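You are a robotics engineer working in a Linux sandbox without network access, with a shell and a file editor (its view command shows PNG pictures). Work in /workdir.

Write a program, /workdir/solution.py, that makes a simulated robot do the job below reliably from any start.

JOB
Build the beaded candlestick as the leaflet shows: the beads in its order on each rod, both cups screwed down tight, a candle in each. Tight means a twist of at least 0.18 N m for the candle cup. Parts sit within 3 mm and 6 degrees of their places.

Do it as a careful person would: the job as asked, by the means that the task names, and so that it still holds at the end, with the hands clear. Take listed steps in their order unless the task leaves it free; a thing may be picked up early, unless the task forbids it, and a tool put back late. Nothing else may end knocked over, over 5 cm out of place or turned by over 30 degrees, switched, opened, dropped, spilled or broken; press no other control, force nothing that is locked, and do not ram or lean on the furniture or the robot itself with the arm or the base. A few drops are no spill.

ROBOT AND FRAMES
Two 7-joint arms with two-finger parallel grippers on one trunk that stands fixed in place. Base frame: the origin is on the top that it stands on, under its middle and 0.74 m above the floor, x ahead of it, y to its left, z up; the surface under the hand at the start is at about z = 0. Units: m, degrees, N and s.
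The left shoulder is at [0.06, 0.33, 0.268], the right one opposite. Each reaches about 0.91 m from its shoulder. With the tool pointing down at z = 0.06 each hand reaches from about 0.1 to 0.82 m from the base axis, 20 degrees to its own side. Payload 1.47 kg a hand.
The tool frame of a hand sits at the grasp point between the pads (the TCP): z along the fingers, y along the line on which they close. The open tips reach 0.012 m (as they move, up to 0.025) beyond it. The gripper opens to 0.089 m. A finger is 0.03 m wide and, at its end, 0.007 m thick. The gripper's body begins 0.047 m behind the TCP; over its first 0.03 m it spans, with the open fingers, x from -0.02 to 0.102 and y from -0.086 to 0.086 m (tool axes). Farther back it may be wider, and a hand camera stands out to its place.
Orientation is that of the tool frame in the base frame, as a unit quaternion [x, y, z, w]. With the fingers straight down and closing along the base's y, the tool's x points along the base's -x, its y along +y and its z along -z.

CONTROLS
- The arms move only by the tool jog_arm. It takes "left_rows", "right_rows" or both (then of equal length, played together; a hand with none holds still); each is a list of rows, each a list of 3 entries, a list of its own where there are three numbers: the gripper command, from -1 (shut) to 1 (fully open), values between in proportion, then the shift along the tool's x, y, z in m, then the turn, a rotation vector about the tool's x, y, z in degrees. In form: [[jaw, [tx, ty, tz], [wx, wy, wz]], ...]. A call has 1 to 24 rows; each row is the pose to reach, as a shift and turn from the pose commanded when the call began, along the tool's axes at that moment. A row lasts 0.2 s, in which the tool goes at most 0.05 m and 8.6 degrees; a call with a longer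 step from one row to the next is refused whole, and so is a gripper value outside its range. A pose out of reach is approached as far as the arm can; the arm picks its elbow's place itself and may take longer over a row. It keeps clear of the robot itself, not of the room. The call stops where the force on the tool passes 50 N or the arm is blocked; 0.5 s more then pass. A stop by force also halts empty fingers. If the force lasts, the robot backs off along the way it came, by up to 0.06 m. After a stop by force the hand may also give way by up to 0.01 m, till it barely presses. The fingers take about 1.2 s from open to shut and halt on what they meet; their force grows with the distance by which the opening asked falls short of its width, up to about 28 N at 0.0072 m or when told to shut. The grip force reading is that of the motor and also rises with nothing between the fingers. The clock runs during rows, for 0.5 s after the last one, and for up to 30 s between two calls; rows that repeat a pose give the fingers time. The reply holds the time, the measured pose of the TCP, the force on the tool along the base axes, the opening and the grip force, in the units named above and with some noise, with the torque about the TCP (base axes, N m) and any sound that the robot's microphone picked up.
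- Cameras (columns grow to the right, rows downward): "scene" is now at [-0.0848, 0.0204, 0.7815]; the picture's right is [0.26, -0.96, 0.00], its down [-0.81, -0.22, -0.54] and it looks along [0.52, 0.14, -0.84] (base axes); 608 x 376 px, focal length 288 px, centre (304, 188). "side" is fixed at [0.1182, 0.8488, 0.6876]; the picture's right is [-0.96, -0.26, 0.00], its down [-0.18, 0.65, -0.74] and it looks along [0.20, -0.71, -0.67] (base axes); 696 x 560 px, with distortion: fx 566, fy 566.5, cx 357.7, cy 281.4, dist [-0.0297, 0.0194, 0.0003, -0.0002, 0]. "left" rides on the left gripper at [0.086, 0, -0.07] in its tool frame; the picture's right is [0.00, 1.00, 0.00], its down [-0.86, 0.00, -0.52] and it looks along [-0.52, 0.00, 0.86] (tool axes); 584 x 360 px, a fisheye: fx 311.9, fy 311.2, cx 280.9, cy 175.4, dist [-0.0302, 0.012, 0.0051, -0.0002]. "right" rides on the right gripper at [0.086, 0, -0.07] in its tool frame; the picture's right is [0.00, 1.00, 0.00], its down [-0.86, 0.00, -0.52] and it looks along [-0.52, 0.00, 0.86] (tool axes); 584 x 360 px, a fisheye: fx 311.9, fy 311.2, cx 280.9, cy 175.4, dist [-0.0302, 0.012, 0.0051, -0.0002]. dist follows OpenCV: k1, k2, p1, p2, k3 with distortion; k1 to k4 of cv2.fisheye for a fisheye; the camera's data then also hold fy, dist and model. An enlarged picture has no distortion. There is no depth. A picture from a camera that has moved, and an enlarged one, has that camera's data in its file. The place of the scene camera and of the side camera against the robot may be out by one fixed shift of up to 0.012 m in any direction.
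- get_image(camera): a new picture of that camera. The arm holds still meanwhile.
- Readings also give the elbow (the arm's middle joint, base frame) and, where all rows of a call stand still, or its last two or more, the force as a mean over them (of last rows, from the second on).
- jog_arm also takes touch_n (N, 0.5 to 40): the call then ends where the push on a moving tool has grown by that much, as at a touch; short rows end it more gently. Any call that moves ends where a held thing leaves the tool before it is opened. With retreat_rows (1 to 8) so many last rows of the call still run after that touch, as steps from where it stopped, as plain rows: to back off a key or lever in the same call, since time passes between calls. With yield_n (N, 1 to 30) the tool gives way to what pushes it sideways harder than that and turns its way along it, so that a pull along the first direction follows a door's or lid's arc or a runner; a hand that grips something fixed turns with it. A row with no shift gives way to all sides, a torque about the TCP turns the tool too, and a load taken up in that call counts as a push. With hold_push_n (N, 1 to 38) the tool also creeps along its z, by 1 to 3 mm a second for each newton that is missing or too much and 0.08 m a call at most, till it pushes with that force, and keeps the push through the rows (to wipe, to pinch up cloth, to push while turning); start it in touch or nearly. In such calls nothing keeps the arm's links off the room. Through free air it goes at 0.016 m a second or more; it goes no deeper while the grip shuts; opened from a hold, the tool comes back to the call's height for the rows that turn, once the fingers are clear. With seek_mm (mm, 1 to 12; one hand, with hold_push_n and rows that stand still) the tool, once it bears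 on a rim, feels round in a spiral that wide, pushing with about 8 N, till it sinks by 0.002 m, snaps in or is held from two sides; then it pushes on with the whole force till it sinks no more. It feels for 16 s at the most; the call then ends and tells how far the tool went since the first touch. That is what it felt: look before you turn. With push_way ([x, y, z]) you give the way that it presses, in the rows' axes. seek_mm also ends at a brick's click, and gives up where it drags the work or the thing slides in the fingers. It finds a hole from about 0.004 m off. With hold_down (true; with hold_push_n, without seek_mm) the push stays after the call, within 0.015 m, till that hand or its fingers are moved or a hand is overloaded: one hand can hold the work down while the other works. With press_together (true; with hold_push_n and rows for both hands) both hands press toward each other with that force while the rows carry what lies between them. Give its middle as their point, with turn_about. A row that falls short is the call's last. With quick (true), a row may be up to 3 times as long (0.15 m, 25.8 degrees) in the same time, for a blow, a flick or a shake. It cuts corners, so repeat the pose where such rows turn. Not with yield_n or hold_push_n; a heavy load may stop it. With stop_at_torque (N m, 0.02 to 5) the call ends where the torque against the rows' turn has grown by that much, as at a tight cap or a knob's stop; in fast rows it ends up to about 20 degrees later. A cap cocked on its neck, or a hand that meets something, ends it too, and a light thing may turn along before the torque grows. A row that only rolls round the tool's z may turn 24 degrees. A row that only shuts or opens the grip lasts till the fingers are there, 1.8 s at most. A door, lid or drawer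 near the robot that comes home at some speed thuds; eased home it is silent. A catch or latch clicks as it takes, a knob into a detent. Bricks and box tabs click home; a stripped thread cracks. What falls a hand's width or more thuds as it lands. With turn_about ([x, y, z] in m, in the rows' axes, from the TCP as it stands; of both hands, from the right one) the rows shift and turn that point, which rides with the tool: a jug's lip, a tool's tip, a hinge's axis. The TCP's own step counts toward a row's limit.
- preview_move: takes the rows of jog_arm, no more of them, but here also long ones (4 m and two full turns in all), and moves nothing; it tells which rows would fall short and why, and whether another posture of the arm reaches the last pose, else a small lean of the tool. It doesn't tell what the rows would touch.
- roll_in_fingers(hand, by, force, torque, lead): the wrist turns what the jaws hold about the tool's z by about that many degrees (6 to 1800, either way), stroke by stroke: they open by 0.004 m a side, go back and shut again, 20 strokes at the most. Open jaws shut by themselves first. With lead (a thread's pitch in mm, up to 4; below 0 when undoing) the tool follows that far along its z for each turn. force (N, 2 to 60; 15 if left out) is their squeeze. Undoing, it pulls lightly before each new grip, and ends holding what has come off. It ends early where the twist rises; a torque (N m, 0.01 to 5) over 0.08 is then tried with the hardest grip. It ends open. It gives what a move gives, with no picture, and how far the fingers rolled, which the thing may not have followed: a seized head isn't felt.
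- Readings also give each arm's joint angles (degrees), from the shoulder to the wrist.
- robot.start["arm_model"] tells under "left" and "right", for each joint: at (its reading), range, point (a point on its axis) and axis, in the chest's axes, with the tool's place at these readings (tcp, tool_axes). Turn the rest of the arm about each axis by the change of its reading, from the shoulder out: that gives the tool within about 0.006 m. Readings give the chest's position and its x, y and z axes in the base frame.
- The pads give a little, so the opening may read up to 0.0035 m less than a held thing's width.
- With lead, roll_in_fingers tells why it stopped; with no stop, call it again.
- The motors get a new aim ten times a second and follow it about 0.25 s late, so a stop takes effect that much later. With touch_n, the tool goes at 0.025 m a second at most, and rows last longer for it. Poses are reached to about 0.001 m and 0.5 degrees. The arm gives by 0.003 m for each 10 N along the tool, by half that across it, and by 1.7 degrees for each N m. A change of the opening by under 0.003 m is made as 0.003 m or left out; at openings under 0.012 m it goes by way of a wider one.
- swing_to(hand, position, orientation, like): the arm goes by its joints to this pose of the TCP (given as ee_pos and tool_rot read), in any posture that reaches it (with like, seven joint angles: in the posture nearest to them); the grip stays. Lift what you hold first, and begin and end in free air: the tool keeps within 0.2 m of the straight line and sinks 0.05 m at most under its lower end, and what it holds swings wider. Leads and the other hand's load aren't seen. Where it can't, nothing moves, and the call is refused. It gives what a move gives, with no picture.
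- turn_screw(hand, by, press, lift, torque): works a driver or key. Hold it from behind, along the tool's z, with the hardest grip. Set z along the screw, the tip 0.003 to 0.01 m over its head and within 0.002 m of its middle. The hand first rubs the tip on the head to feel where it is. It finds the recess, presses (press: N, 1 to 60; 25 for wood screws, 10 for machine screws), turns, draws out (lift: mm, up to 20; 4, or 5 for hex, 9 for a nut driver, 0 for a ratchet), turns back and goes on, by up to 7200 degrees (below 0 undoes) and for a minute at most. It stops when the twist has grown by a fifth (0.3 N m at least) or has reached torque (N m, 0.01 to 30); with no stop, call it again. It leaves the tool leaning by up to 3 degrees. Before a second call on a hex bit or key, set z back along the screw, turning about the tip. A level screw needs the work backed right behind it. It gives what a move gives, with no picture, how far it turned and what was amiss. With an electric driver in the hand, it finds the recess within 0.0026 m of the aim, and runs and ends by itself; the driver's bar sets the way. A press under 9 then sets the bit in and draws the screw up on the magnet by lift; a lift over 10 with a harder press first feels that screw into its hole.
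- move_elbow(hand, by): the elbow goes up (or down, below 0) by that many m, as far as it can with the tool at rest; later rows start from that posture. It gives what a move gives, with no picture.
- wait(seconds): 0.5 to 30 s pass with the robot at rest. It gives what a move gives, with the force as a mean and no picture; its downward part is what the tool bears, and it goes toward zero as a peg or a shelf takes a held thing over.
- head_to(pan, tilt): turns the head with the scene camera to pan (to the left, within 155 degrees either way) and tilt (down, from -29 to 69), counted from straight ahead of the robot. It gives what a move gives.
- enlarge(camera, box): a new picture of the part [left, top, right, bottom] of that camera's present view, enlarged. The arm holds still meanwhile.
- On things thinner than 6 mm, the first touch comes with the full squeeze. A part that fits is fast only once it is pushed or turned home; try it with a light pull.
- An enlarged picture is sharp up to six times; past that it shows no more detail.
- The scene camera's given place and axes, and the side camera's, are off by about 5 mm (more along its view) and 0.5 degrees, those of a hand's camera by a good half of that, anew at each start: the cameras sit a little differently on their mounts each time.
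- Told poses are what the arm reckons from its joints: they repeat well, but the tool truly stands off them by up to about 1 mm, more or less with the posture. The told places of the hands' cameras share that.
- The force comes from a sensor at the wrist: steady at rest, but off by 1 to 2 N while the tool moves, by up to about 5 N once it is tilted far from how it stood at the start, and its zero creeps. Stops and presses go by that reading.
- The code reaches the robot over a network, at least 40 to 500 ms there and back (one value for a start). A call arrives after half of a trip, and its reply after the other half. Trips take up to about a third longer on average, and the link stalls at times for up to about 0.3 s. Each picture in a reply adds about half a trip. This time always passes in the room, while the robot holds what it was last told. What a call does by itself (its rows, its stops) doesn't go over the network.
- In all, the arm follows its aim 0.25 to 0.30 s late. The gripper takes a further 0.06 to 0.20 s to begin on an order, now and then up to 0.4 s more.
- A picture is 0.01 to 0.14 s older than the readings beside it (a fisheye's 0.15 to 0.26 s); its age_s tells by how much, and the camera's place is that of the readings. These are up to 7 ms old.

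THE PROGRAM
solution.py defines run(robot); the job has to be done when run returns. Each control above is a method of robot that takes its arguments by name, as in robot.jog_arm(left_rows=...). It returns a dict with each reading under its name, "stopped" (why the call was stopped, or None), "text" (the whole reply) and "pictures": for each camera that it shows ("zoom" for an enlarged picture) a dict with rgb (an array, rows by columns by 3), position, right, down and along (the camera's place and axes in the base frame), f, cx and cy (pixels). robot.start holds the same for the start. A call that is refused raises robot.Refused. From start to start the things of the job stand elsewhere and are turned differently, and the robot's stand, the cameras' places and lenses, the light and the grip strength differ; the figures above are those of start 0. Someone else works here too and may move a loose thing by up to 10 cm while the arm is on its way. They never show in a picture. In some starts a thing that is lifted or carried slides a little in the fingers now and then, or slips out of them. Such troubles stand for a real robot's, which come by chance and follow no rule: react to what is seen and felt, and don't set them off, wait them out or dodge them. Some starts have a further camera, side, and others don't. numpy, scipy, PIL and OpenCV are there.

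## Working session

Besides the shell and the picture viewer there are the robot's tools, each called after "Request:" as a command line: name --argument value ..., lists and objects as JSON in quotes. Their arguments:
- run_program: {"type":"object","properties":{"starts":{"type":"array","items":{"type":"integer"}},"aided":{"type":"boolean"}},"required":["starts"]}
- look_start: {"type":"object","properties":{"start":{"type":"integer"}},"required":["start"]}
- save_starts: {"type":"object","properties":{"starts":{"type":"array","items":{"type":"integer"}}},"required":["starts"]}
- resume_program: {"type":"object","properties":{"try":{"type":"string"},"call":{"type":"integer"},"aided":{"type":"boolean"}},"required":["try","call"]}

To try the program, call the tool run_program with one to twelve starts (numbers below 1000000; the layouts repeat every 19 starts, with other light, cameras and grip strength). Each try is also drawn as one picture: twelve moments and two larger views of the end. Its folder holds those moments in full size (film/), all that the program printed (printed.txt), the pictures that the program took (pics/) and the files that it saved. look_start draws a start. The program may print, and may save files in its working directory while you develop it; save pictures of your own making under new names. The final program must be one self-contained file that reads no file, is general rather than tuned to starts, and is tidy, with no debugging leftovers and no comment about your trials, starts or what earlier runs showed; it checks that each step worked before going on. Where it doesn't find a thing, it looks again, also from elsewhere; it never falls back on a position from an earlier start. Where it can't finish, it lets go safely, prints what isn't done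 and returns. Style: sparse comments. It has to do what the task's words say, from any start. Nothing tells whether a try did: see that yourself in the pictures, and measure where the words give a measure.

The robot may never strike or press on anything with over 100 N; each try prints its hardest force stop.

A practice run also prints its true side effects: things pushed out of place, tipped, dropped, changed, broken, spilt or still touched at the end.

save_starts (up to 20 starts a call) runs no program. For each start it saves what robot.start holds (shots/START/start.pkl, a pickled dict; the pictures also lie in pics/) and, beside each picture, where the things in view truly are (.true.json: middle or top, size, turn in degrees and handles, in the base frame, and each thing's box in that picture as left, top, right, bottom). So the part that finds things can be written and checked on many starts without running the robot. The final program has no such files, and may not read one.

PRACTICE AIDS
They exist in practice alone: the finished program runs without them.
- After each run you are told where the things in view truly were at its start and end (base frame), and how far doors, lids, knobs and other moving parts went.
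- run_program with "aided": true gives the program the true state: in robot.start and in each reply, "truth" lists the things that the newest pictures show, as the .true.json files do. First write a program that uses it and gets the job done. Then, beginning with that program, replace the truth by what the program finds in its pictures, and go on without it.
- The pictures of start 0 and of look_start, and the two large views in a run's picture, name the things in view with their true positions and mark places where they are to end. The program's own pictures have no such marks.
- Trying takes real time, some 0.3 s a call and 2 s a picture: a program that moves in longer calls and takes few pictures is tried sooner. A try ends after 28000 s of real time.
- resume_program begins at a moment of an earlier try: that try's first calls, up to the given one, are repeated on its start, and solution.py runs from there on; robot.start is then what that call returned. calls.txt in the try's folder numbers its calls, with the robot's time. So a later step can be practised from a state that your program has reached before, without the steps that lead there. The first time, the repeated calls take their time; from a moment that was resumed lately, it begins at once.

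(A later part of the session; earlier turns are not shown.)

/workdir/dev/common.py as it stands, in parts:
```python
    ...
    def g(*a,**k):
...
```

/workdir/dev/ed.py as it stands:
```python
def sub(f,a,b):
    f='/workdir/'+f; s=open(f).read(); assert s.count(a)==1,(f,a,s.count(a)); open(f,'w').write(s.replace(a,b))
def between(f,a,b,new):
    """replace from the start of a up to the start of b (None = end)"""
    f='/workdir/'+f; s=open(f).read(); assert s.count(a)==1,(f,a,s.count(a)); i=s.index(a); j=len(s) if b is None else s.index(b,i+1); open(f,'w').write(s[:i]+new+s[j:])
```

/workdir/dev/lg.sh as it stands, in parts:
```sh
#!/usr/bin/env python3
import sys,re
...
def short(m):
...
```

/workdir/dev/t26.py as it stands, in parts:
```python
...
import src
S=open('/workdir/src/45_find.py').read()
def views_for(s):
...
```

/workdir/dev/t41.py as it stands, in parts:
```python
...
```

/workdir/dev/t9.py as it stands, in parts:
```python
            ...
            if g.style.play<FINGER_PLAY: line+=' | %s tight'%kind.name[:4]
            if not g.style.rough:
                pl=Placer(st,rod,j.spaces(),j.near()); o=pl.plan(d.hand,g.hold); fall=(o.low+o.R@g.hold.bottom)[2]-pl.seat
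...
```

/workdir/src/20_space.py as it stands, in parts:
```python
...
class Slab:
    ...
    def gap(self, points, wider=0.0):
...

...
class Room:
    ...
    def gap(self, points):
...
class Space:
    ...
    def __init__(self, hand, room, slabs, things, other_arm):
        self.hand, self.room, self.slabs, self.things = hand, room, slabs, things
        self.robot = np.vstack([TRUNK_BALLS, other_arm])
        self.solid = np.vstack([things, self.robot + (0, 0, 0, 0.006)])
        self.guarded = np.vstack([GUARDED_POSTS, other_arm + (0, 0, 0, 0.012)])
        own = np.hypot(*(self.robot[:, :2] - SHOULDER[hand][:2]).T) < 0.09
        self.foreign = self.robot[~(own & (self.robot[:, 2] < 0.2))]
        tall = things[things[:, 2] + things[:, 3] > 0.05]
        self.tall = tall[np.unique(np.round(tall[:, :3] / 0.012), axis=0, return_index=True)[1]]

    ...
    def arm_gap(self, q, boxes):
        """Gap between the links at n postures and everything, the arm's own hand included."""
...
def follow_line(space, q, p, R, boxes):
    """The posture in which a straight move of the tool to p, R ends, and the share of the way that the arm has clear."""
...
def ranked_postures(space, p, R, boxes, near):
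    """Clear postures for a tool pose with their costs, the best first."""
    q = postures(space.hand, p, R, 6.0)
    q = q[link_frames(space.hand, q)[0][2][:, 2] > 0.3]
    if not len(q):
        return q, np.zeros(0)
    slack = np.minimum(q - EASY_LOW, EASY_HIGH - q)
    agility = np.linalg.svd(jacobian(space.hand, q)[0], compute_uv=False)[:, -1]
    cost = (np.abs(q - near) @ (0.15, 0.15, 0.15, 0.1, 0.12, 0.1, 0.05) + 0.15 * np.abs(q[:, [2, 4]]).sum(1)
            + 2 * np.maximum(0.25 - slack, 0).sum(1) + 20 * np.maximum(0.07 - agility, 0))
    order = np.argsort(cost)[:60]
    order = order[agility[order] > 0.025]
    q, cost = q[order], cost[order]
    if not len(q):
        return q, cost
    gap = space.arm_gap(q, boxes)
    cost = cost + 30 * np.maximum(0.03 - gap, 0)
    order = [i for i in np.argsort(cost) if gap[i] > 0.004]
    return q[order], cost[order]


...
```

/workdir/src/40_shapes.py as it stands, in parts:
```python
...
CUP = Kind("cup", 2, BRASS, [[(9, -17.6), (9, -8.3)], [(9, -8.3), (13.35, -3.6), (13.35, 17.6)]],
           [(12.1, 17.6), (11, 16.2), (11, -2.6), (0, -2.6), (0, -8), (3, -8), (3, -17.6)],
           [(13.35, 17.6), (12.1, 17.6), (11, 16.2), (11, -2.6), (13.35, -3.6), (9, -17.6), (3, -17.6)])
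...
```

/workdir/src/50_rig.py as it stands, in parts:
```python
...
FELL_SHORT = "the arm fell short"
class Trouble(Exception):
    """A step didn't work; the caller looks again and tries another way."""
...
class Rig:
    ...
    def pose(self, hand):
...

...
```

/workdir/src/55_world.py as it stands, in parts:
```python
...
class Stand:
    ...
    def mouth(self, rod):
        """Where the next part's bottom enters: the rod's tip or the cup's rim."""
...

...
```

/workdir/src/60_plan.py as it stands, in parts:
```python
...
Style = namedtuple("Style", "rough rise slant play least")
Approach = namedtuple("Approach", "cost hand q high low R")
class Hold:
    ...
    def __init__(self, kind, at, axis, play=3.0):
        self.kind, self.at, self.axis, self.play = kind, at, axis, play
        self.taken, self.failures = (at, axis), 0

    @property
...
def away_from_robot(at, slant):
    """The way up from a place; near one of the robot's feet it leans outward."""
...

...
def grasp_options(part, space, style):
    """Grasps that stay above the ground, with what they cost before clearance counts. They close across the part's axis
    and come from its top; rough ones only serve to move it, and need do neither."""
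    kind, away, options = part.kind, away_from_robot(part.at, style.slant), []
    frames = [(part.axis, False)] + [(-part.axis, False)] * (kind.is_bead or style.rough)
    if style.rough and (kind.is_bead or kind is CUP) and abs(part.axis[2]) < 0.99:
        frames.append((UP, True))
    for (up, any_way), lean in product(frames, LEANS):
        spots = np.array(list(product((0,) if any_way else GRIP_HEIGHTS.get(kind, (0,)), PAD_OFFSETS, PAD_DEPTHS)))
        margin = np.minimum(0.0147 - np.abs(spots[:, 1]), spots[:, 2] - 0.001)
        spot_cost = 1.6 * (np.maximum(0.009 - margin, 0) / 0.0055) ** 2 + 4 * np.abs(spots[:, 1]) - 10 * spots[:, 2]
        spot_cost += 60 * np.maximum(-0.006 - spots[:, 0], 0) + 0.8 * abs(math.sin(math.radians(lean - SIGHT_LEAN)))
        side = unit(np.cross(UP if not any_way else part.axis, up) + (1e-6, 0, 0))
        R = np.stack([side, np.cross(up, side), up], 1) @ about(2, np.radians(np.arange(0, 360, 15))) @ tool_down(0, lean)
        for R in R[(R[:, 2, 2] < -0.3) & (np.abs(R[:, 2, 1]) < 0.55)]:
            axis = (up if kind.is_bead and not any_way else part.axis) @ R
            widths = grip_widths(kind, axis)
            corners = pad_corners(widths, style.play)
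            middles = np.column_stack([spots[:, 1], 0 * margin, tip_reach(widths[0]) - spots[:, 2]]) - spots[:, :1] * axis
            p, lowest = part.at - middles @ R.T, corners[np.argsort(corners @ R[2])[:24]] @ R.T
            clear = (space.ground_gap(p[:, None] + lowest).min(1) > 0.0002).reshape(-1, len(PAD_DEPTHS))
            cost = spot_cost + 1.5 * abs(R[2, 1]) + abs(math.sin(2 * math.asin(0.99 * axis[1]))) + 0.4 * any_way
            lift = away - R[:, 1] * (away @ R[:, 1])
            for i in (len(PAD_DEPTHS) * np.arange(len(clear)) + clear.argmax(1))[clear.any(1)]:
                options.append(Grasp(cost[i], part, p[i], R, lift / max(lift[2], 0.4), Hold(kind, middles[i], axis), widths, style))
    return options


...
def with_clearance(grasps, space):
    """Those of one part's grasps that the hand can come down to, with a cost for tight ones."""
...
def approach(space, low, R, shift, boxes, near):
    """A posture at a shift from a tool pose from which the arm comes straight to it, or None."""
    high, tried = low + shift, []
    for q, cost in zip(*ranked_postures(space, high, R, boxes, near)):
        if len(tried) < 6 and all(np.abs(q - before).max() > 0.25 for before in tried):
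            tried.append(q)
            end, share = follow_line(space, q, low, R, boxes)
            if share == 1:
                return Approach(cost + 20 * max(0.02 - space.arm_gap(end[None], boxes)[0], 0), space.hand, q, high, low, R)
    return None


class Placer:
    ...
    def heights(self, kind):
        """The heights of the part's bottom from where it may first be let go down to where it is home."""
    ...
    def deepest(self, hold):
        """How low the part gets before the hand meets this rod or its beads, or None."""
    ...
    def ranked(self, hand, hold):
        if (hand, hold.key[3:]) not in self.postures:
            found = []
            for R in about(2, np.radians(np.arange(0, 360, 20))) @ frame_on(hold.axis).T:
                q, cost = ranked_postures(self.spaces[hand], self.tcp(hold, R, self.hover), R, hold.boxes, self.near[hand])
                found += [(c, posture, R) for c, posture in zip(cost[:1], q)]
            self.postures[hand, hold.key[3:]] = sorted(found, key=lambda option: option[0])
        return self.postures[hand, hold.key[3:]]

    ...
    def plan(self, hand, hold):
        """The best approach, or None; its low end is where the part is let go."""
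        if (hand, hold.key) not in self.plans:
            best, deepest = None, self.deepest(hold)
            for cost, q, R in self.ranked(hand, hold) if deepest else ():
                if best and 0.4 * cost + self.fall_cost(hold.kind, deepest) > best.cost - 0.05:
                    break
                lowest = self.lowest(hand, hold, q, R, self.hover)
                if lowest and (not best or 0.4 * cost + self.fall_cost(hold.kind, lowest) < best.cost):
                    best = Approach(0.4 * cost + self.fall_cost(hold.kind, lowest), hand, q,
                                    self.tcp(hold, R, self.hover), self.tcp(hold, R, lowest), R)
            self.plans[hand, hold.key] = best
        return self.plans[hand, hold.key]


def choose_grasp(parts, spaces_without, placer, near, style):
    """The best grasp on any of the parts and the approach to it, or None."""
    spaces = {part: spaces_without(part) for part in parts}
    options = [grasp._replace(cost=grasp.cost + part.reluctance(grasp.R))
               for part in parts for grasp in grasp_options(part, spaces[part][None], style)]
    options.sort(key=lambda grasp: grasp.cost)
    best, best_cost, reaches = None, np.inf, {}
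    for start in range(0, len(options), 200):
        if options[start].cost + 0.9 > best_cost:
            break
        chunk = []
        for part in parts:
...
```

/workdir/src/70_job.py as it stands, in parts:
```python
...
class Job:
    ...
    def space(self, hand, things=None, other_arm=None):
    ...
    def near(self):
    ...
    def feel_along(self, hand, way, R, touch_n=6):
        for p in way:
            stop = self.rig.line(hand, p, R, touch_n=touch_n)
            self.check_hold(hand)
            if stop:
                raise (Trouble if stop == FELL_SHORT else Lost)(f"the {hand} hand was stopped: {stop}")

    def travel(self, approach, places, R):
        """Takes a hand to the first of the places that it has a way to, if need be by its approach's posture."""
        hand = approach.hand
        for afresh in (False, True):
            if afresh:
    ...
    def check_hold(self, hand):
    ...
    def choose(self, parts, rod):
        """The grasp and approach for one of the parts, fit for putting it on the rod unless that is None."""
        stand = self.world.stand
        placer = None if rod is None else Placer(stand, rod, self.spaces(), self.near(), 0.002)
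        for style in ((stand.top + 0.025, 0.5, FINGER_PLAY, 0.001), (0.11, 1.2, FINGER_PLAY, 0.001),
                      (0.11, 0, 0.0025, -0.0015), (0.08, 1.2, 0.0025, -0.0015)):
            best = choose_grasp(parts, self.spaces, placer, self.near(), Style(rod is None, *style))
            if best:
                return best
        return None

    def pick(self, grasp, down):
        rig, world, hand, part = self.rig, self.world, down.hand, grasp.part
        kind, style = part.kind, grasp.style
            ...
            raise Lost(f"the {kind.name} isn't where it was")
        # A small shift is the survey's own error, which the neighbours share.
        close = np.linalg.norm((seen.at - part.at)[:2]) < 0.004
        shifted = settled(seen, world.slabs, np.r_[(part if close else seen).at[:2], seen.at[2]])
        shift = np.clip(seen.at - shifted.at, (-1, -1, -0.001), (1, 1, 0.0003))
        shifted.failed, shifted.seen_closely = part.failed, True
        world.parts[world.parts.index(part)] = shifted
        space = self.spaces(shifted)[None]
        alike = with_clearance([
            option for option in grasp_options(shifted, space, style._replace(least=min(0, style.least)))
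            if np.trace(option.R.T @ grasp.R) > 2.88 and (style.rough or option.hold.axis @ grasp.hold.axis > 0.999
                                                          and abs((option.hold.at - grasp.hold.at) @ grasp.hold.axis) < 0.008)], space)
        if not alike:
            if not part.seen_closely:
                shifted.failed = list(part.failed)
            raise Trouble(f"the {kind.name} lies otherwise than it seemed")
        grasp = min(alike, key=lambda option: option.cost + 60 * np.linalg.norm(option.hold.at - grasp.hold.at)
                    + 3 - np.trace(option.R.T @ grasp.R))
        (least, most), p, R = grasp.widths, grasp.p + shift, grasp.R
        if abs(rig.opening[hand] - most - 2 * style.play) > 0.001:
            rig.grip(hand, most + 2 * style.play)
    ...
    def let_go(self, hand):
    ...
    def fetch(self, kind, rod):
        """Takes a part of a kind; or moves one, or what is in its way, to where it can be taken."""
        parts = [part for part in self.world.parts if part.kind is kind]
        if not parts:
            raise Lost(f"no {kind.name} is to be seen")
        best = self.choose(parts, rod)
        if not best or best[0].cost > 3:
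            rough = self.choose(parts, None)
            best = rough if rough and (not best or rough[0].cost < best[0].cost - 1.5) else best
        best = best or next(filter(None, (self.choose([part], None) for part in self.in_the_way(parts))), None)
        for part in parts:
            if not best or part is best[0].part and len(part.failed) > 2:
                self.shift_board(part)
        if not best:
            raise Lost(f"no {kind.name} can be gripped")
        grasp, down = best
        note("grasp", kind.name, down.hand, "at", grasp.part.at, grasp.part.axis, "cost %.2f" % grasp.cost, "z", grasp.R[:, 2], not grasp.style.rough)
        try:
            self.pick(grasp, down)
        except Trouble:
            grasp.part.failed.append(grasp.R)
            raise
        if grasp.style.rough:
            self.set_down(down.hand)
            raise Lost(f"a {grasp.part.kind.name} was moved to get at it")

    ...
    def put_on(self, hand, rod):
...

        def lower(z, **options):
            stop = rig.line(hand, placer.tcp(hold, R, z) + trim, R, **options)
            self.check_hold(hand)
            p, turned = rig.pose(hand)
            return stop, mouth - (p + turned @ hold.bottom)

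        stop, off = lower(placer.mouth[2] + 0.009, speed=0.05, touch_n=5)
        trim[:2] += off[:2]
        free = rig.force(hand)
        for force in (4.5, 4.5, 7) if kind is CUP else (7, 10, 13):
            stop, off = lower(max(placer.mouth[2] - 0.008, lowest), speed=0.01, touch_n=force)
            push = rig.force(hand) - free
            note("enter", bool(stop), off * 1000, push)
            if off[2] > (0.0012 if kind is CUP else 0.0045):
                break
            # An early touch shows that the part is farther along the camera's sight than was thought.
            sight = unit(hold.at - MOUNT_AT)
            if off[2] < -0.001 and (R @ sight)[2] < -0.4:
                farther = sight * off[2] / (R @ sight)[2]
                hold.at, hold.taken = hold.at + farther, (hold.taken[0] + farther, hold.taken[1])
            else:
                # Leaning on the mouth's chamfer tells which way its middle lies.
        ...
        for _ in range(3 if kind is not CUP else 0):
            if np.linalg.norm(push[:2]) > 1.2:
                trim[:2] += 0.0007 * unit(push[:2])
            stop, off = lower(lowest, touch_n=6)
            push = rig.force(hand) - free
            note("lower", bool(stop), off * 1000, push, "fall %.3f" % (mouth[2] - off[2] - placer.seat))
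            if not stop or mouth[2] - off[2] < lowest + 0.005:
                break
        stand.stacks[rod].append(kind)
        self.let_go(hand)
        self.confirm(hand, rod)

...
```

```bash
cd /workdir && grep -n -B8 -A6 "4.8837" runs/02[136]_*/log.txt | cut -c1-220; sed -n 1,30p dev/common.py; cat dev/e.py; cat dev/t44.py
```

```text
runs/026_start17/log.txt-258-[888 2027s] grasp candle right at [ 0.4381 -0.1528  0.0465] [0. 0. 1.] cost 0.20 z [-0.     -0.766  -0.6428] True
runs/026_start17/log.txt-259-[899 2037s] seen candle [ 0.4386 -0.1537  0.0452] [0. 0. 1.] d [ 0.4523 -0.8632 -1.3212] edges 0.81 colour 0.78
runs/026_start17/log.txt-260-[901 2040s] down [-0.1932 -0.0701  0.5638] [-0.3  0.1 -0.1] hold [-0.0138  0.      0.0206] [ 0.766   0.     -0.6428]
runs/026_start17/log.txt-261-[902 2041s] grip 0.0209 [-0.6 -0.1  0.2]
runs/026_start17/log.txt-262-[908 2052s] held across -0.2 along 0.3 turn 0 0.74 vs 0.74
runs/026_start17/log.txt-263-[908 2052s] aim hold [-14.6221  -0.0205  21.172 ] [ 0.7691 -0.0002 -0.6391] 0.74 mouth [0.3296 0.2033 0.1464] [ 2.0341 -3.4574 -0.1678] 0.50
runs/026_start17/log.txt-264-[910 2056s] held across -0.3 along 0.5 turn 0 0.73 vs 0.73
runs/026_start17/log.txt-265-[910 2056s] aim hold [-14.6555  -0.0358  21.1353] [ 0.7709 -0.     -0.6369] 0.73 mouth [0.3293 0.2045 0.1459] [ 1.7741 -2.2217 -0.6571] 0.48
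runs/026_start17/log.txt:266:[913 2061s] enter False [-0.1985  0.3016  4.8837] [-1.1 -2.8  5. ]
runs/026_start17/log.txt-267-[914 2063s] lower False [ 0.2166  0.6812 19.7   ] [-0.2 -0.3 -0.1] fall -0.000
runs/026_start17/log.txt-268-[918 2067s] confirm [ 0.2168 -0.0068 -2.0999] 0.81 0.91
runs/026_start17/log.txt-269-[918 2067s] grasp candle left at [0.4195 0.4137 0.0465] [0. 0. 1.] cost 0.20 z [-0.5417 -0.5417 -0.6428] True
runs/026_start17/log.txt-270-[930 2080s] seen candle [0.4199 0.4132 0.0453] [0. 0. 1.] d [ 0.4674 -0.4932 -1.1997] edges 0.86 colour 0.80
runs/026_start17/log.txt-271-[932 2082s] down [-0.7428  0.0387  0.1638] [ 1.   0.6 -0.4] hold [-0.0138  0.      0.0206] [ 0.766   0.     -0.6428]
runs/026_start17/log.txt-272-[933 2083s] grip 0.0209 [ 1.2  0.7 -0.2]
_run=run
_enl=Rig.enlarge
def _enlarge(self,camera,box):
    v=_enl(self,camera,box); v.index=REC.n; v.offset=self.offset[camera]; v.hidden=None; return v
Rig.enlarge=_enlarge
_wo=View.without
def _without(self,local):
    v=_wo(self,local); v.hidden=local; return v
View.without=_without
CAP=open('cap.pkl','wb')
def _enc(a):
    if isinstance(a,View): return ('View',a.index,a.offset,a.grey,a.hidden)
    if isinstance(a,Kind): return ('Kind',a.name)
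    if isinstance(a,Shape): return ('Rod',ROD_ENDS.index(a))
    if isinstance(a,(Part,Hold,Slab,Room)): return (type(a).__name__,{k:_enc(b) for k,b in a.__dict__.items() if k not in('balls','failed')})
    if isinstance(a,list): return [_enc(b) for b in a]
    return a
def _cap(name):
    f=globals()[name]
    def g(*a,**k):
        pickle.dump((name,REC.n,_enc(list(a)),k),CAP); CAP.flush(); return f(*a,**k)
    globals()[name]=g
for _n in('locate_closely','locate_held','locate_upright'): _cap(_n)
_read=World.read
def _wread(self,views,held):
    pickle.dump(('read',REC.n,_enc([self.room,views,held,[list(s) for s in self.stand.stacks],list(self.stand.tight)]),{}),CAP)
    _read(self,views,held)
    pickle.dump(('world',REC.n,_enc([self.room,self.boards,list(self.stand.tips),self.parts]),{}),CAP); CAP.flush()
    note('survey tips',self.stand.tips,len(self.parts),'weak',[(p.kind.name,p.at.round(3).tolist(),round(float(p.score),2)) for p in self.parts if p.score<0.4])
World.read=_wread

from wj import *
import os
rows=[]
for run in sorted(os.listdir('/workdir/runs')):
    if run[:3] not in('021','023','026') or not os.path.exists(f'/workdir/runs/{run}/calls.pkl'): continue
    for i,(n,k,r) in enumerate(calls(run)):
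        if n=='swing_to' and 'left_ee_pos' in r:
            h=k['hand']; q=np.radians([k['like'],r[h+'_joint angles']]); e=link_frames(h,q)[0][2]
            rows.append((run,i,h,np.degrees(q[0]),np.degrees(q[1]),e[0],e[1]))
pickle.dump(rows,open('/tmp/sw.pkl','wb'))
d=np.array([np.linalg.norm(r[5]-r[6]) for r in rows]); print(len(rows),np.percentile(d,[50,90,99]))
for r,x in zip(rows,d):
    if x>0.025: print(r[0],r[1],r[2],r[3].round(),r[4].round(),r[5].round(2),r[6].round(2))
q2=np.array([r[3][1] for r in rows])
for lo in range(-68,-50,3): m=(q2>=lo)&(q2<lo+3); print(lo,m.sum(),(d[m]>.025).sum())
```

```bash
cd /workdir/dev && python3 - <<'E'
from ed import *
J='src/70_job.py'; P='src/60_plan.py'; S='src/20_space.py'; F='src/45_find.py'
# 1 put_on
sub(J,'''            self.check_hold(hand)
            p, turned = rig.pose(hand)
            return stop, mouth - (p + turned @ hold.bottom)
''','''            self.check_hold(hand)
            p, turned = rig.pose(hand)
            off = mouth - (p + turned @ hold.bottom)
            if stop == FELL_SHORT and off[2] < deep_enough:
                hold.barred.append(onto.R)
                raise Trouble(f"the arm can't bring the {kind.name} down")
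            return stop, off
''')
sub(J,'''        def lower(z, **options):
''','''        deep_enough = 0.0012 if kind is CUP else placer.mouth[2] - placer.heights(kind)[0] - 0.006

        def lower(z, **options):
''')
sub(J,'''        stand.stacks[rod].append(kind)
        self.let_go(hand)
''','''        if off[2] < deep_enough:
            raise Trouble(f"the {kind.name} stuck near the mouth")
        stand.stacks[rod].append(kind)
        self.let_go(hand)
''')
sub(P,'''        self.taken, self.failures = (at, axis), 0
''','''        self.taken, self.failures, self.barred = (at, axis), 0, []
''')
sub(P,'''                    break
                lowest = self.lowest(hand, hold, q, R, self.hover)
''','''                    break
                barred = any(np.trace(R.T @ before) > 2.7 for before in hold.barred)
                lowest = not barred and self.lowest(hand, hold, q, R, self.hover)
''')
# 2
sub(S,'other_arm + (0, 0, 0, 0.012)','other_arm + (0, 0, 0, 0.02)')
# 5 distinct postures
sub(S,'''    """Clear postures for a tool pose with their costs, the best first."""''','''    """A few clear and unlike postures for a tool pose with their costs, the best first."""''')
sub(S,'''    order = [i for i in np.argsort(cost) if gap[i] > 0.004]
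    return q[order], cost[order]
''','''    order = []
    for i in np.argsort(cost):
        if gap[i] > 0.004 and len(order) < 6 and (np.abs(q[order] - q[i]).max(1) > 0.25).all():
            order.append(i)
    return q[order], cost[order]
''')
between(P,'    high, tried = low + shift, []','    return None\n\n\nclass Placer','''    high = low + shift
    for q, cost in zip(*ranked_postures(space, high, R, boxes, near)):
        end, share = follow_line(space, q, low, R, boxes)
        if share == 1:
            return Approach(cost + 20 * max(0.02 - space.arm_gap(end[None], boxes)[0], 0), space.hand, q, high, low, R)
''')
sub(P,'zip(cost[:1], q)]','zip(cost[:3], q)]')
E
grep -n "style.rough\|Style\|placer" ../src/*.py | cut -c1-170
```

```text
../src/60_plan.py:13:Style = namedtuple("Style", "rough rise slant play least")
../src/60_plan.py:83:    frames = [(part.axis, False)] + [(-part.axis, False)] * (kind.is_bead or style.rough)
../src/60_plan.py:84:    if style.rough and (kind.is_bead or kind is CUP) and abs(part.axis[2]) < 0.99:
../src/60_plan.py:219:def choose_grasp(parts, spaces_without, placer, near, style):
../src/60_plan.py:233:        if placer:
../src/60_plan.py:234:            chunk = [grasp for grasp in chunk if placer.deepest(grasp.hold)]
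../src/60_plan.py:235:        fall = [placer.fall_cost(grasp.hold.kind, placer.deepest(grasp.hold)) if placer else 0 for grasp in chunk]
../src/60_plan.py:248:                onto = placer.plan(hand, grasp.hold) if placer else down._replace(cost=0)
../src/70_job.py:226:        placer = None if rod is None else Placer(stand, rod, self.spaces(), self.near(), 0.002)
../src/70_job.py:229:            best = choose_grasp(parts, self.spaces, placer, self.near(), Style(rod is None, *style))
../src/70_job.py:257:            if np.trace(option.R.T @ grasp.R) > 2.88 and (style.rough or option.hold.axis @ grasp.hold.axis > 0.999
../src/70_job.py:374:        note("grasp", kind.name, down.hand, "at", grasp.part.at, grasp.part.axis, "cost %.2f" % grasp.cost, "z", grasp.R[:, 2], not grasp.style.rough
../src/70_job.py:380:        if grasp.style.rough:
../src/70_job.py:421:        R, placer = turn_between(onto.R @ hold.axis, UP) @ onto.R, Placer(stand, rod, self.spaces(), self.near())
../src/70_job.py:422:        mouth, trim = placer.mouth + higher * UP, higher * UP
../src/70_job.py:423:        self.travel(onto, placer.tcp(hold, R, mouth[2] + np.array([0.02, 0.03, 0.045])), R)
../src/70_job.py:424:        lowest = placer.lowest(hand, hold, rig.joints(hand), R, (rig.aim[hand][0] + R @ hold.bottom)[2])
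../src/70_job.py:428:        deep_enough = 0.0012 if kind is CUP else placer.mouth[2] - placer.heights(kind)[0] - 0.006
../src/70_job.py:431:            stop = rig.line(hand, placer.tcp(hold, R, z) + trim, R, **options)
../src/70_job.py:440:        stop, off = lower(placer.mouth[2] + 0.009, speed=0.05, touch_n=5)
../src/70_job.py:444:            stop, off = lower(max(placer.mouth[2] - 0.008, lowest), speed=0.01, touch_n=force)
../src/70_job.py:456:                lower(placer.mouth[2] - off[2] - 0.003, speed=0.01)
../src/70_job.py:461:            lower(placer.mouth[2] + 0.004, speed=0.05)
../src/70_job.py:469:            note("lower", bool(stop), off * 1000, push, "fall %.3f" % (mouth[2] - off[2] - placer.seat))
```

```bash
cd /workdir/dev && python3 - <<'E'
from ed import *
J='src/70_job.py'; P='src/60_plan.py'; S='src/20_space.py'; F='src/45_find.py'
sub(J,'''        deep_enough = 0.0012 if kind is CUP else placer.mouth[2] - placer.heights(kind)[0] - 0.006
''','''        entered = 0.0012 if kind is CUP else 0.0045
        deep_enough = max(entered, placer.mouth[2] - placer.heights(kind)[0] - 0.006)
''')
sub(J,'if off[2] > (0.0012 if kind is CUP else 0.0045):','if off[2] > entered:')
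sub(P,'namedtuple("Style", "rough rise slant play least")','namedtuple("Style", "placer rise slant play least")')
sub(P,'''    and come from its top; rough ones only serve to move it, and need do neither."""
    kind, away, options = part.kind, away_from_robot(part.at, style.slant), []
    frames = [(part.axis, False)] + [(-part.axis, False)] * (kind.is_bead or style.rough)
    if style.rough and''','''    and come from its top; those without a placer only serve to move it, and need do neither."""
    kind, away, rough, options = part.kind, away_from_robot(part.at, style.slant), not style.placer, []
    frames = [(part.axis, False)] + [(-part.axis, False)] * (kind.is_bead or rough)
    if rough and''')
sub(P,'def choose_grasp(parts, spaces_without, placer, near, style):','def choose_grasp(parts, spaces_without, near, style):')
sub(P,'    spaces = {part: spaces_without(part) for part in parts}\n','    placer, spaces = style.placer, {part: spaces_without(part) for part in parts}\n')
sub(J,'choose_grasp(parts, self.spaces, placer, self.near(), Style(rod is None, *style))','choose_grasp(parts, self.spaces, self.near(), Style(placer, *style))')
between(J,'        alike = with_clearance([','        if not alike:','''        alike = [option for option in grasp_options(shifted, space, style._replace(least=min(0, style.least)))
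                 if np.trace(option.R.T @ grasp.R) > 2.88]
        if style.placer:
            alike = [option for option in alike if option.hold.axis @ grasp.hold.axis > 0.999
                     and abs((option.hold.at - grasp.hold.at) @ grasp.hold.axis) < 0.008 and style.placer.deepest(option.hold)]
        alike = with_clearance(alike, space)
''')
sub(J,'not grasp.style.rough)','bool(grasp.style.placer))')
sub(J,'        if grasp.style.rough:\n','        if not grasp.style.placer:\n')
sub('dev/t9.py','if not g.style.rough:','if g.style.placer:')
E
cat cap.py | head -60; cat wj.py; grep -n "held\|aim\|enter\|TROUBLE" ../runs/026_start16/log.txt | sed -n '/candle/,$p' | tail -40 | cut -c1-200
```

```text
from sv import *
import os
class Cap:
    """Replays captured perception inputs of a run."""
    def __init__(s,run):
        s.run=run; s.C=calls(run); s.items=[]
        with open(f'/workdir/runs/{run}/cap.pkl','rb') as f:
            while True:
                try: s.items.append(pickle.load(f))
                except EOFError: break
    def view(s,i,offset=np.zeros(6),grey=None,hidden=None):
        class Fake: Refused=Exception
        f=Fake(); f.start=next(c[2] for c in s.C[i::-1] if 'left_ee_pos' in c[2]); rig=Rig(f); n,k,r=s.C[i]
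        f.enlarge=lambda **kk:{'pictures':{'zoom':decode(r['pictures']['zoom'])}}
        rig.offset[k['camera']]=offset; v=rig.enlarge(k['camera'],k['box']); v.index=i
        if grey is not None: v.grey=grey
        return v if hidden is None else v.without(hidden)
    def dec(s,a):
        if isinstance(a,list): return [s.dec(b) for b in a]
        if isinstance(a,tuple) and a and isinstance(a[0],str):
            if a[0]=='View': return s.view(*a[1:])
            if a[0]=='Kind': return KN[a[1]]
            if a[0]=='Rod': return ROD_ENDS[a[1]]
            d={k:s.dec(b) for k,b in a[1].items()}
            if a[0]=='Part':
                p=Part(d['kind'],d['at'],d['axis']); p.__dict__.update(d); return p
            o=globals()[a[0]].__new__(globals()[a[0]]); o.__dict__.update(d); return o
        return a
    def get(s,name,ns=None):
        for n,i,a,k in s.items:
            if n==name and (ns is None or i in ns): yield i,s.dec(a),k
def shade(v):
    v=copy.copy(v); v.rgb=np.where(v.open[...,None]>0,v.rgb,v.rgb//2+np.uint8([0,0,90])); return v
from cap import *
class Fake: Refused=Exception
def job_at(run,call):
    """A Job with the world of the last survey at or before a call (parked arms)."""
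    c=Cap(run); f=Fake(); f.start=c.C[0][2]; j=Job(f)
    n,i,a,k=[it for it in c.items if it[0]=='world' and it[1]<=call][-1]; room,boards,tips,parts=c.dec(a)
    rd=[it for it in c.items if it[0]=='read' and it[1]==i][-1][2]
    w=j.world=World(room); w.boards,w.parts=boards,parts; w.stand.tips=tips; w.stand.stacks=tuple(c.dec(rd[3])); w.stand.tight=rd[4]
    def swing(hand,q): j.rig.state={**j.rig.state,hand+'_joint angles':np.degrees(q)}
    j.swing=swing
    for h in('right','left'): j.park(h)
    return j
def set_state(j,run,call):
    C=calls(run); j.rig.state=next(c[2] for c in C[call::-1] if 'left_ee_pos' in c[2]); j.rig.aim={h:j.rig.pose(h) for h in HANDS}
def terms(self,q,boxes):
    origins, axes = link_frames(self.hand, q); balls = arm_balls(self.hand, origins, axes)
    moving, far = balls[:, BALL_LINK >= 1], balls[:, BALL_LINK >= 3]
    d=dict(room=(self.room.gap(moving[..., :3])-moving[...,3]).min(1)-.01,table=(moving[..., 2]-0.04-moving[..., 3]).min(1)-0.01,foreign=ball_gaps(moving, self.foreign) - 0.01,robot=ball_gaps(far, self.robot),tall=ball_gaps(far, self.tall) - 0.015,
      fold=ball_gaps(balls[:, BALL_LINK >= 4], balls[:, BALL_LINK <= 1]),hand=boxes_to_balls(origins[6], axes[6], boxes, balls[:, BALL_LINK <= 3]) - 0.01)
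    return {k:round(1000*float(v[0])) for k,v in d.items() if v[0]<0.03}
class Free:
    def __init__(s,h): s.hand=h
    def arm_gap(s,q,b): return np.ones(len(q))
189:[483 666s] TROUBLE the hands can't both get at the candlestick
190:[483 669s] TROUBLE the hands can't both get at the candlestick
191:[483 671s] TROUBLE the hands can't both get at the candlestick
206:[575 1098s] held across 0.3 along -0.3 turn 0 0.52 vs 0.52
207:[575 1098s] aim hold [ 0.6089 -0.0353 19.0576] [ 0.0015 -0.0013 -1.    ] 0.52 mouth [0.1334 0.1398 0.1722] [-1.5159 -1.4027  0.1665] 0.58
208:[577 1101s] held across 0.4 along -0.0 turn 0 0.50 vs 0.50
209:[577 1101s] aim hold [ 0.6836 -0.0277 19.1296] [ 0.0023 -0.0056 -1.    ] 0.50 mouth [0.1332 0.1402 0.1717] [-1.7147 -1.0685 -0.2997] 0.62
210:[580 1104s] enter False [0.0352 0.1429 8.0302] [0.2 0.1 0. ]
217:[604 1127s] held across 1.8 along -0.8 turn 3 0.59 vs 0.59
218:[604 1127s] aim hold [-6.0439  0.061  19.69  ] [ 0.9539 -0.0047 -0.3001] 0.59 mouth [0.1339 0.14   0.1724] [ 0.7148 -0.1846  0.3816] 0.43
219:[606 1130s] held across 1.6 along -1.2 turn 3 0.61 vs 0.45
220:[606 1130s] aim hold [-6.1547  0.0266 19.5731] [ 0.9571  0.0006 -0.2899] 0.61 mouth [0.1338 0.14   0.1715] [ 0.6393 -0.1481 -0.5117] 0.60
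221:[607 1131s] TROUBLE the cup can't be lowered as it is held
222:[612 1136s] held across 1.6 along -1.1 turn 3 0.66 vs 0.61
223:[612 1136s] aim hold [-6.1867 -0.0693 19.5393] [ 0.9582  0.0011 -0.2861] 0.66 mouth [0.133  0.1391 0.1719] [-0.8368 -0.8927 -0.0588] 0.39
224:[614 1139s] held across 1.7 along -0.8 turn 3 0.61 vs 0.61
225:[614 1139s] aim hold [-6.0632  0.0107 19.6696] [ 0.9549 -0.0007 -0.2968] 0.61 mouth [0.1339 0.1397 0.1718] [ 0.0598 -0.2929 -0.2087] 0.54
226:[617 1143s] enter True [ 0.3166 -0.2693  3.3245] [-0.9  1.9  1.2]
241:[664 1652s] held across -0.7 along -0.1 turn 1 0.71 vs 0.71
242:[664 1652s] aim hold [-13.9958  -0.1443  19.9262] [ 0.7702  0.0062 -0.6378] 0.71 mouth [0.2367 0.144  0.1463] [ 3.474   0.1198 -0.3404] 0.74
243:[666 1656s] held across -0.7 along -0.1 turn 1 0.75 vs 0.75
244:[666 1656s] aim hold [-13.9993  -0.1826  19.9223] [ 0.7708  0.0068 -0.6371] 0.75 mouth [0.2368 0.1439 0.146 ] [ 3.5346  0.0629 -0.5791] 0.65
245:[669 1659s] enter False [0.4778 0.1705 7.8122] [ 0.  -0.3  0. ]
252:[690 1684s] held across -0.3 along 0.4 turn 1 0.68 vs 0.68
253:[690 1684s] aim hold [-5.7879  0.0003 29.4178] [ 0.7742  0.0022 -0.6329] 0.68 mouth [0.1372 0.1462 0.1821] [ 3.1923  5.9307 -0.5102] 0.51
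254:[692 1688s] held across 2.5 along 1.4 turn 5 0.72 vs 0.67
255:[692 1688s] aim hold [-3.7325 -0.0295 31.3096] [ 0.7097  0.0032 -0.7045] 0.72 mouth [0.137  0.1467 0.1824] [ 3.048   6.4714 -0.2465] 0.53
256:[695 1693s] enter True [-0.1255  0.0142  2.8601] [0.3 0.7 1.7]
258:[699 1698s] enter True [ 0.3725 -1.0982  3.0365] [0.5 0.6 1. ]
260:[703 1704s] enter True [ 0.0398 -1.0019  3.1682] [0.  0.7 1.3]
262:[706 1707s] TROUBLE the candle didn't go on
263:[710 1712s] held across -0.4 along 0.3 turn 1 0.68 vs 0.68
264:[710 1712s] aim hold [-5.8364  0.093  29.3731] [ 0.7751 -0.0091 -0.6317] 0.68 mouth [0.137  0.1465 0.1824] [-0.0498 -0.2474 -0.2416] 0.52
265:[712 1715s] held across -0.4 along -1.1 turn 1 0.66 vs 0.66
266:[712 1715s] aim hold [-5.8671  0.1197 29.3448] [ 0.7715 -0.008  -0.6361] 0.66 mouth [0.1368 0.1466 0.1814] [-0.2662 -0.0704 -1.223 ] 0.67
267:[715 1719s] enter False [ 0.0279 -0.1152  8.0793] [-0.9  0.9 -0.4]
```

```bash
cd /workdir/dev && python3 t41.py 021 023 026 | cut -c1-150; ./lg.sh 026_start16 0 9999 "TROUBLE"; ./lg.sh 026_start15 0 9999 "TROUBLE"
```

```text
spacer 63 along pct [-0.5  0.4  1.   1.9  2.8] first try 0.84
    021_start1 59 [-0.6, 8.0, 1.0] [7.8]
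    021_start2 514 [0.5, 2.1, 1.0] [8.3]
    021_start3 82 [0.0, 0.7, 1.0] [2.1 7.6]
    021_start3 349 [-0.5, 0.1, 0.0] [2.7 1.  2.4 2.6 2.7 2.3 3.  2.1 2.7 7.5]
    021_start3 563 [-0.4, 3.6, 0.0] [8.1]
    021_start4 556 [-0.5, 1.4, 1.0] [1.8 1.6 7.7]
    021_start4 634 [-0.7, 2.2, 1.0] [7.7]
    021_start5 147 [-0.5, 2.1, 0.0] [7.8]
    023_start7 65 [0.1, 2.3, 0.0] [8.8]
    023_start7 397 [0.3, -0.5, 1.0] [3.3 8.5]
    023_start9 61 [-0.4, 2.1, 0.0] [7.3]
    023_start9 86 [-0.5, 1.4, 0.0] [1.4 7.9]
    023_start9 353 [0.0, 2.8, 1.0] [8.4]
    023_start9 429 [0.5, 2.5, 1.0] [8.]
    026_start10 92 [-0.7, 1.3, 1.0] [3.7 7.3]
    026_start15 398 [-0.2, 0.5, 0.0] [2.8 7.9]
    026_start16 59 [0.1, 11.1, 1.0] [7.8]
    026_start16 84 [0.2, 0.3, 0.0] [2.3 7.6]
    026_start17 461 [0.0, 0.2, 0.0] [2.6 7.2]
    026_start18 409 [0.5, 2.6, 1.0] [8.3]
    026_start4 56 [-0.2, 1.3, 0.0] [2.3 8.1]
    026_start4 515 [-0.7, 2.1, 0.0] [7.6]
    026_start5 62 [-0.2, 2.3, 0.0] [8.4]
    026_start5 438 [-0.7, 2.1, 1.0] [8.5]
round 53 along pct [-1.3 -0.6  0.2  0.7  2.3] first try 0.87
    021_start0 102 [-0.8, -2.2, 0.0] [7.7]
    021_start1 318 [-0.9, 0.4, 1.0] [0.9 7.4]
    021_start3 286 [-0.1, -1.1, 0.0] [1.  2.  1.4 8. ]
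    021_start5 374 [0.2, 3.0, 5.0] [-0.2 -1.6  7.9]
    023_start5 285 [0.1, 4.2, 0.0] [8.2]
    023_start5 309 [0.8, 1.0, 1.0] [0.3 8.6]
    026_start16 295 [0.6, 1.4, 4.0] [1.2 8. ]
    026_start16 327 [1.3, -0.3, 2.0] [0.6 8.1]
    026_start5 304 [0.1, 4.8, 1.0] [7.3]
barrel 36 along pct [-0.6 -0.2  0.1  0.5  1. ] first try 0.89
    021_start1 236 [0.1, 2.2, 1.0] [-0.6  8.3]
    023_start6 201 [0.3, -0.1, 0.0] [1.7 7.6]
    023_start7 141 [0.5, 0.3, 0.0] [0.3 7.5]
    026_start18 214 [0.0, 0.1, 1.0] [1.3 7.9]
disc 54 along pct [-1.1 -0.4  0.   0.4  1.1] first try 0.70
    021_start1 185 [1.0, -0.5, 1.0] [1.4 0.8 0.9 2.  7.8]
    021_start2 164 [0.7, -0.5, 1.0] [1.8 7.4]
    021_start2 269 [0.8, -1.2, 1.0] [1.6 8.1]
    021_start3 184 [-0.2, -0.3, 0.0] [1.5 1.6 8.3]
    021_start4 151 [-0.4, 0.8, 1.0] [0.4 0.  8.1]
    021_start4 182 [-0.5, 0.0, 1.0] [ 0.2 -0.7  0.1  0.9  1.3  0.6  1.1  0.4  1.1  8.2]
    021_start4 345 [-0.5, 0.4, 1.0] [0.7 8.6]
    023_start6 231 [0.6, -0.3, 0.0] [0.7 7.6]
    023_start9 167 [-0.1, 0.1, 0.0] [0.9 7.9]
    026_start14 235 [0.7, 1.8, 1.0] [-5.4  6.1]
    026_start15 211 [0.0, -0.1, 0.0] [0.4 8.1]
    026_start15 239 [0.3, -0.0, 0.0] [0.6 8.3]
    026_start16 163 [0.9, -1.2, 0.0] [2.2 3.5 7.4]
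    026_start16 196 [-0.1, -0.6, 1.0] [0.9 7.9]
    026_start18 187 [0.4, -0.1, 1.0] [0.9 8.2]
    026_start4 262 [0.1, 0.3, 7.0] [0.4 8. ]
small 33 along pct [-1.7 -0.5  0.1  0.5  1.4] first try 0.76
    021_start2 239 [0.5, 0.1, 0.0] [2.  2.3 7.8]
    021_start2 364 [0.9, 1.2, 0.0] [-0.4 -0.2 -0.6  0.8  0.6  1.2  2.   1.6  1.9  1.   7.7]
    021_start3 236 [-0.6, -0.6, 1.0] [1.8 7.5]
    021_start3 459 [-0.5, -2.5, 0.0] [1.9 0.8 1.5 3.  7.5]
    023_start6 443 [0.6, -2.3, 1.0] [7.7]
    026_start18 242 [0.3, 1.1, 0.0] [2.2 7.8]
    026_start18 443 [0.4, -0.1, 1.0] [2.4 7.2]
    026_start4 234 [-0.5, 0.4, 1.0] [1.1 7.9]
    026_start4 461 [-0.4, 0.1, 2.0] [-0.6  7.8]
    026_start5 463 [0.5, 2.2, 0.0] [8.2]
dish 26 along pct [-0.4 -0.2  0.4  0.6  1.1] first try 0.92
    021_start3 504 [-0.6, 0.7, 0.0] [1.5 1.3 0.3 0.6 1.  0.3 8.3]
    021_start3 637 [-0.7, 0.0, 2.0] [1.4 1.1 7.6]
cup 24 along pct [-1.  -0.6 -0.3  0.1  1.7] first try 0.92
    026_start15 681 [-0.2, 2.2, 8.0] [ 0.2  0.1  0.1 -1.4 -0.1 -0.2 -3.2  0.1  0. ]
candle 21 along pct [-0.8 -0.3  0.1  0.7  1.8] first try 0.86
    021_start1 802 [-0.8, 0.5, 0.0] [2.3 1.  2.1 2.9 2.3 7.8]
    021_start3 782 [-1.5, 3.2, 0.0] [ 1.2 -1.1  8.2]
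    026_start16 674 [2.5, 1.4, 5.0] [2.9 3.  3.2 8.1]
483 TROUBLE the hands can't both get at the candlestick
483 TROUBLE the hands can't both get at the candlestick
483 TROUBLE the hands can't both get at the candlestick
607 TROUBLE the cup can't be lowered as it is held
706 TROUBLE the candle didn't go on
118 TROUBLE the round isn't where it was
374 TROUBLE the swing went astray: None
464 TROUBLE the dish lies otherwise than it seemed
564 TROUBLE the swing went astray: None
610 TROUBLE the dish slipped out of the fingers
715 TROUBLE the cup didn't go on
734 TROUBLE the cup didn't go on
740 TROUBLE the rod isn't where it was
804 TROUBLE the cup didn't go on
967 TROUBLE a candle was moved to get at it
```

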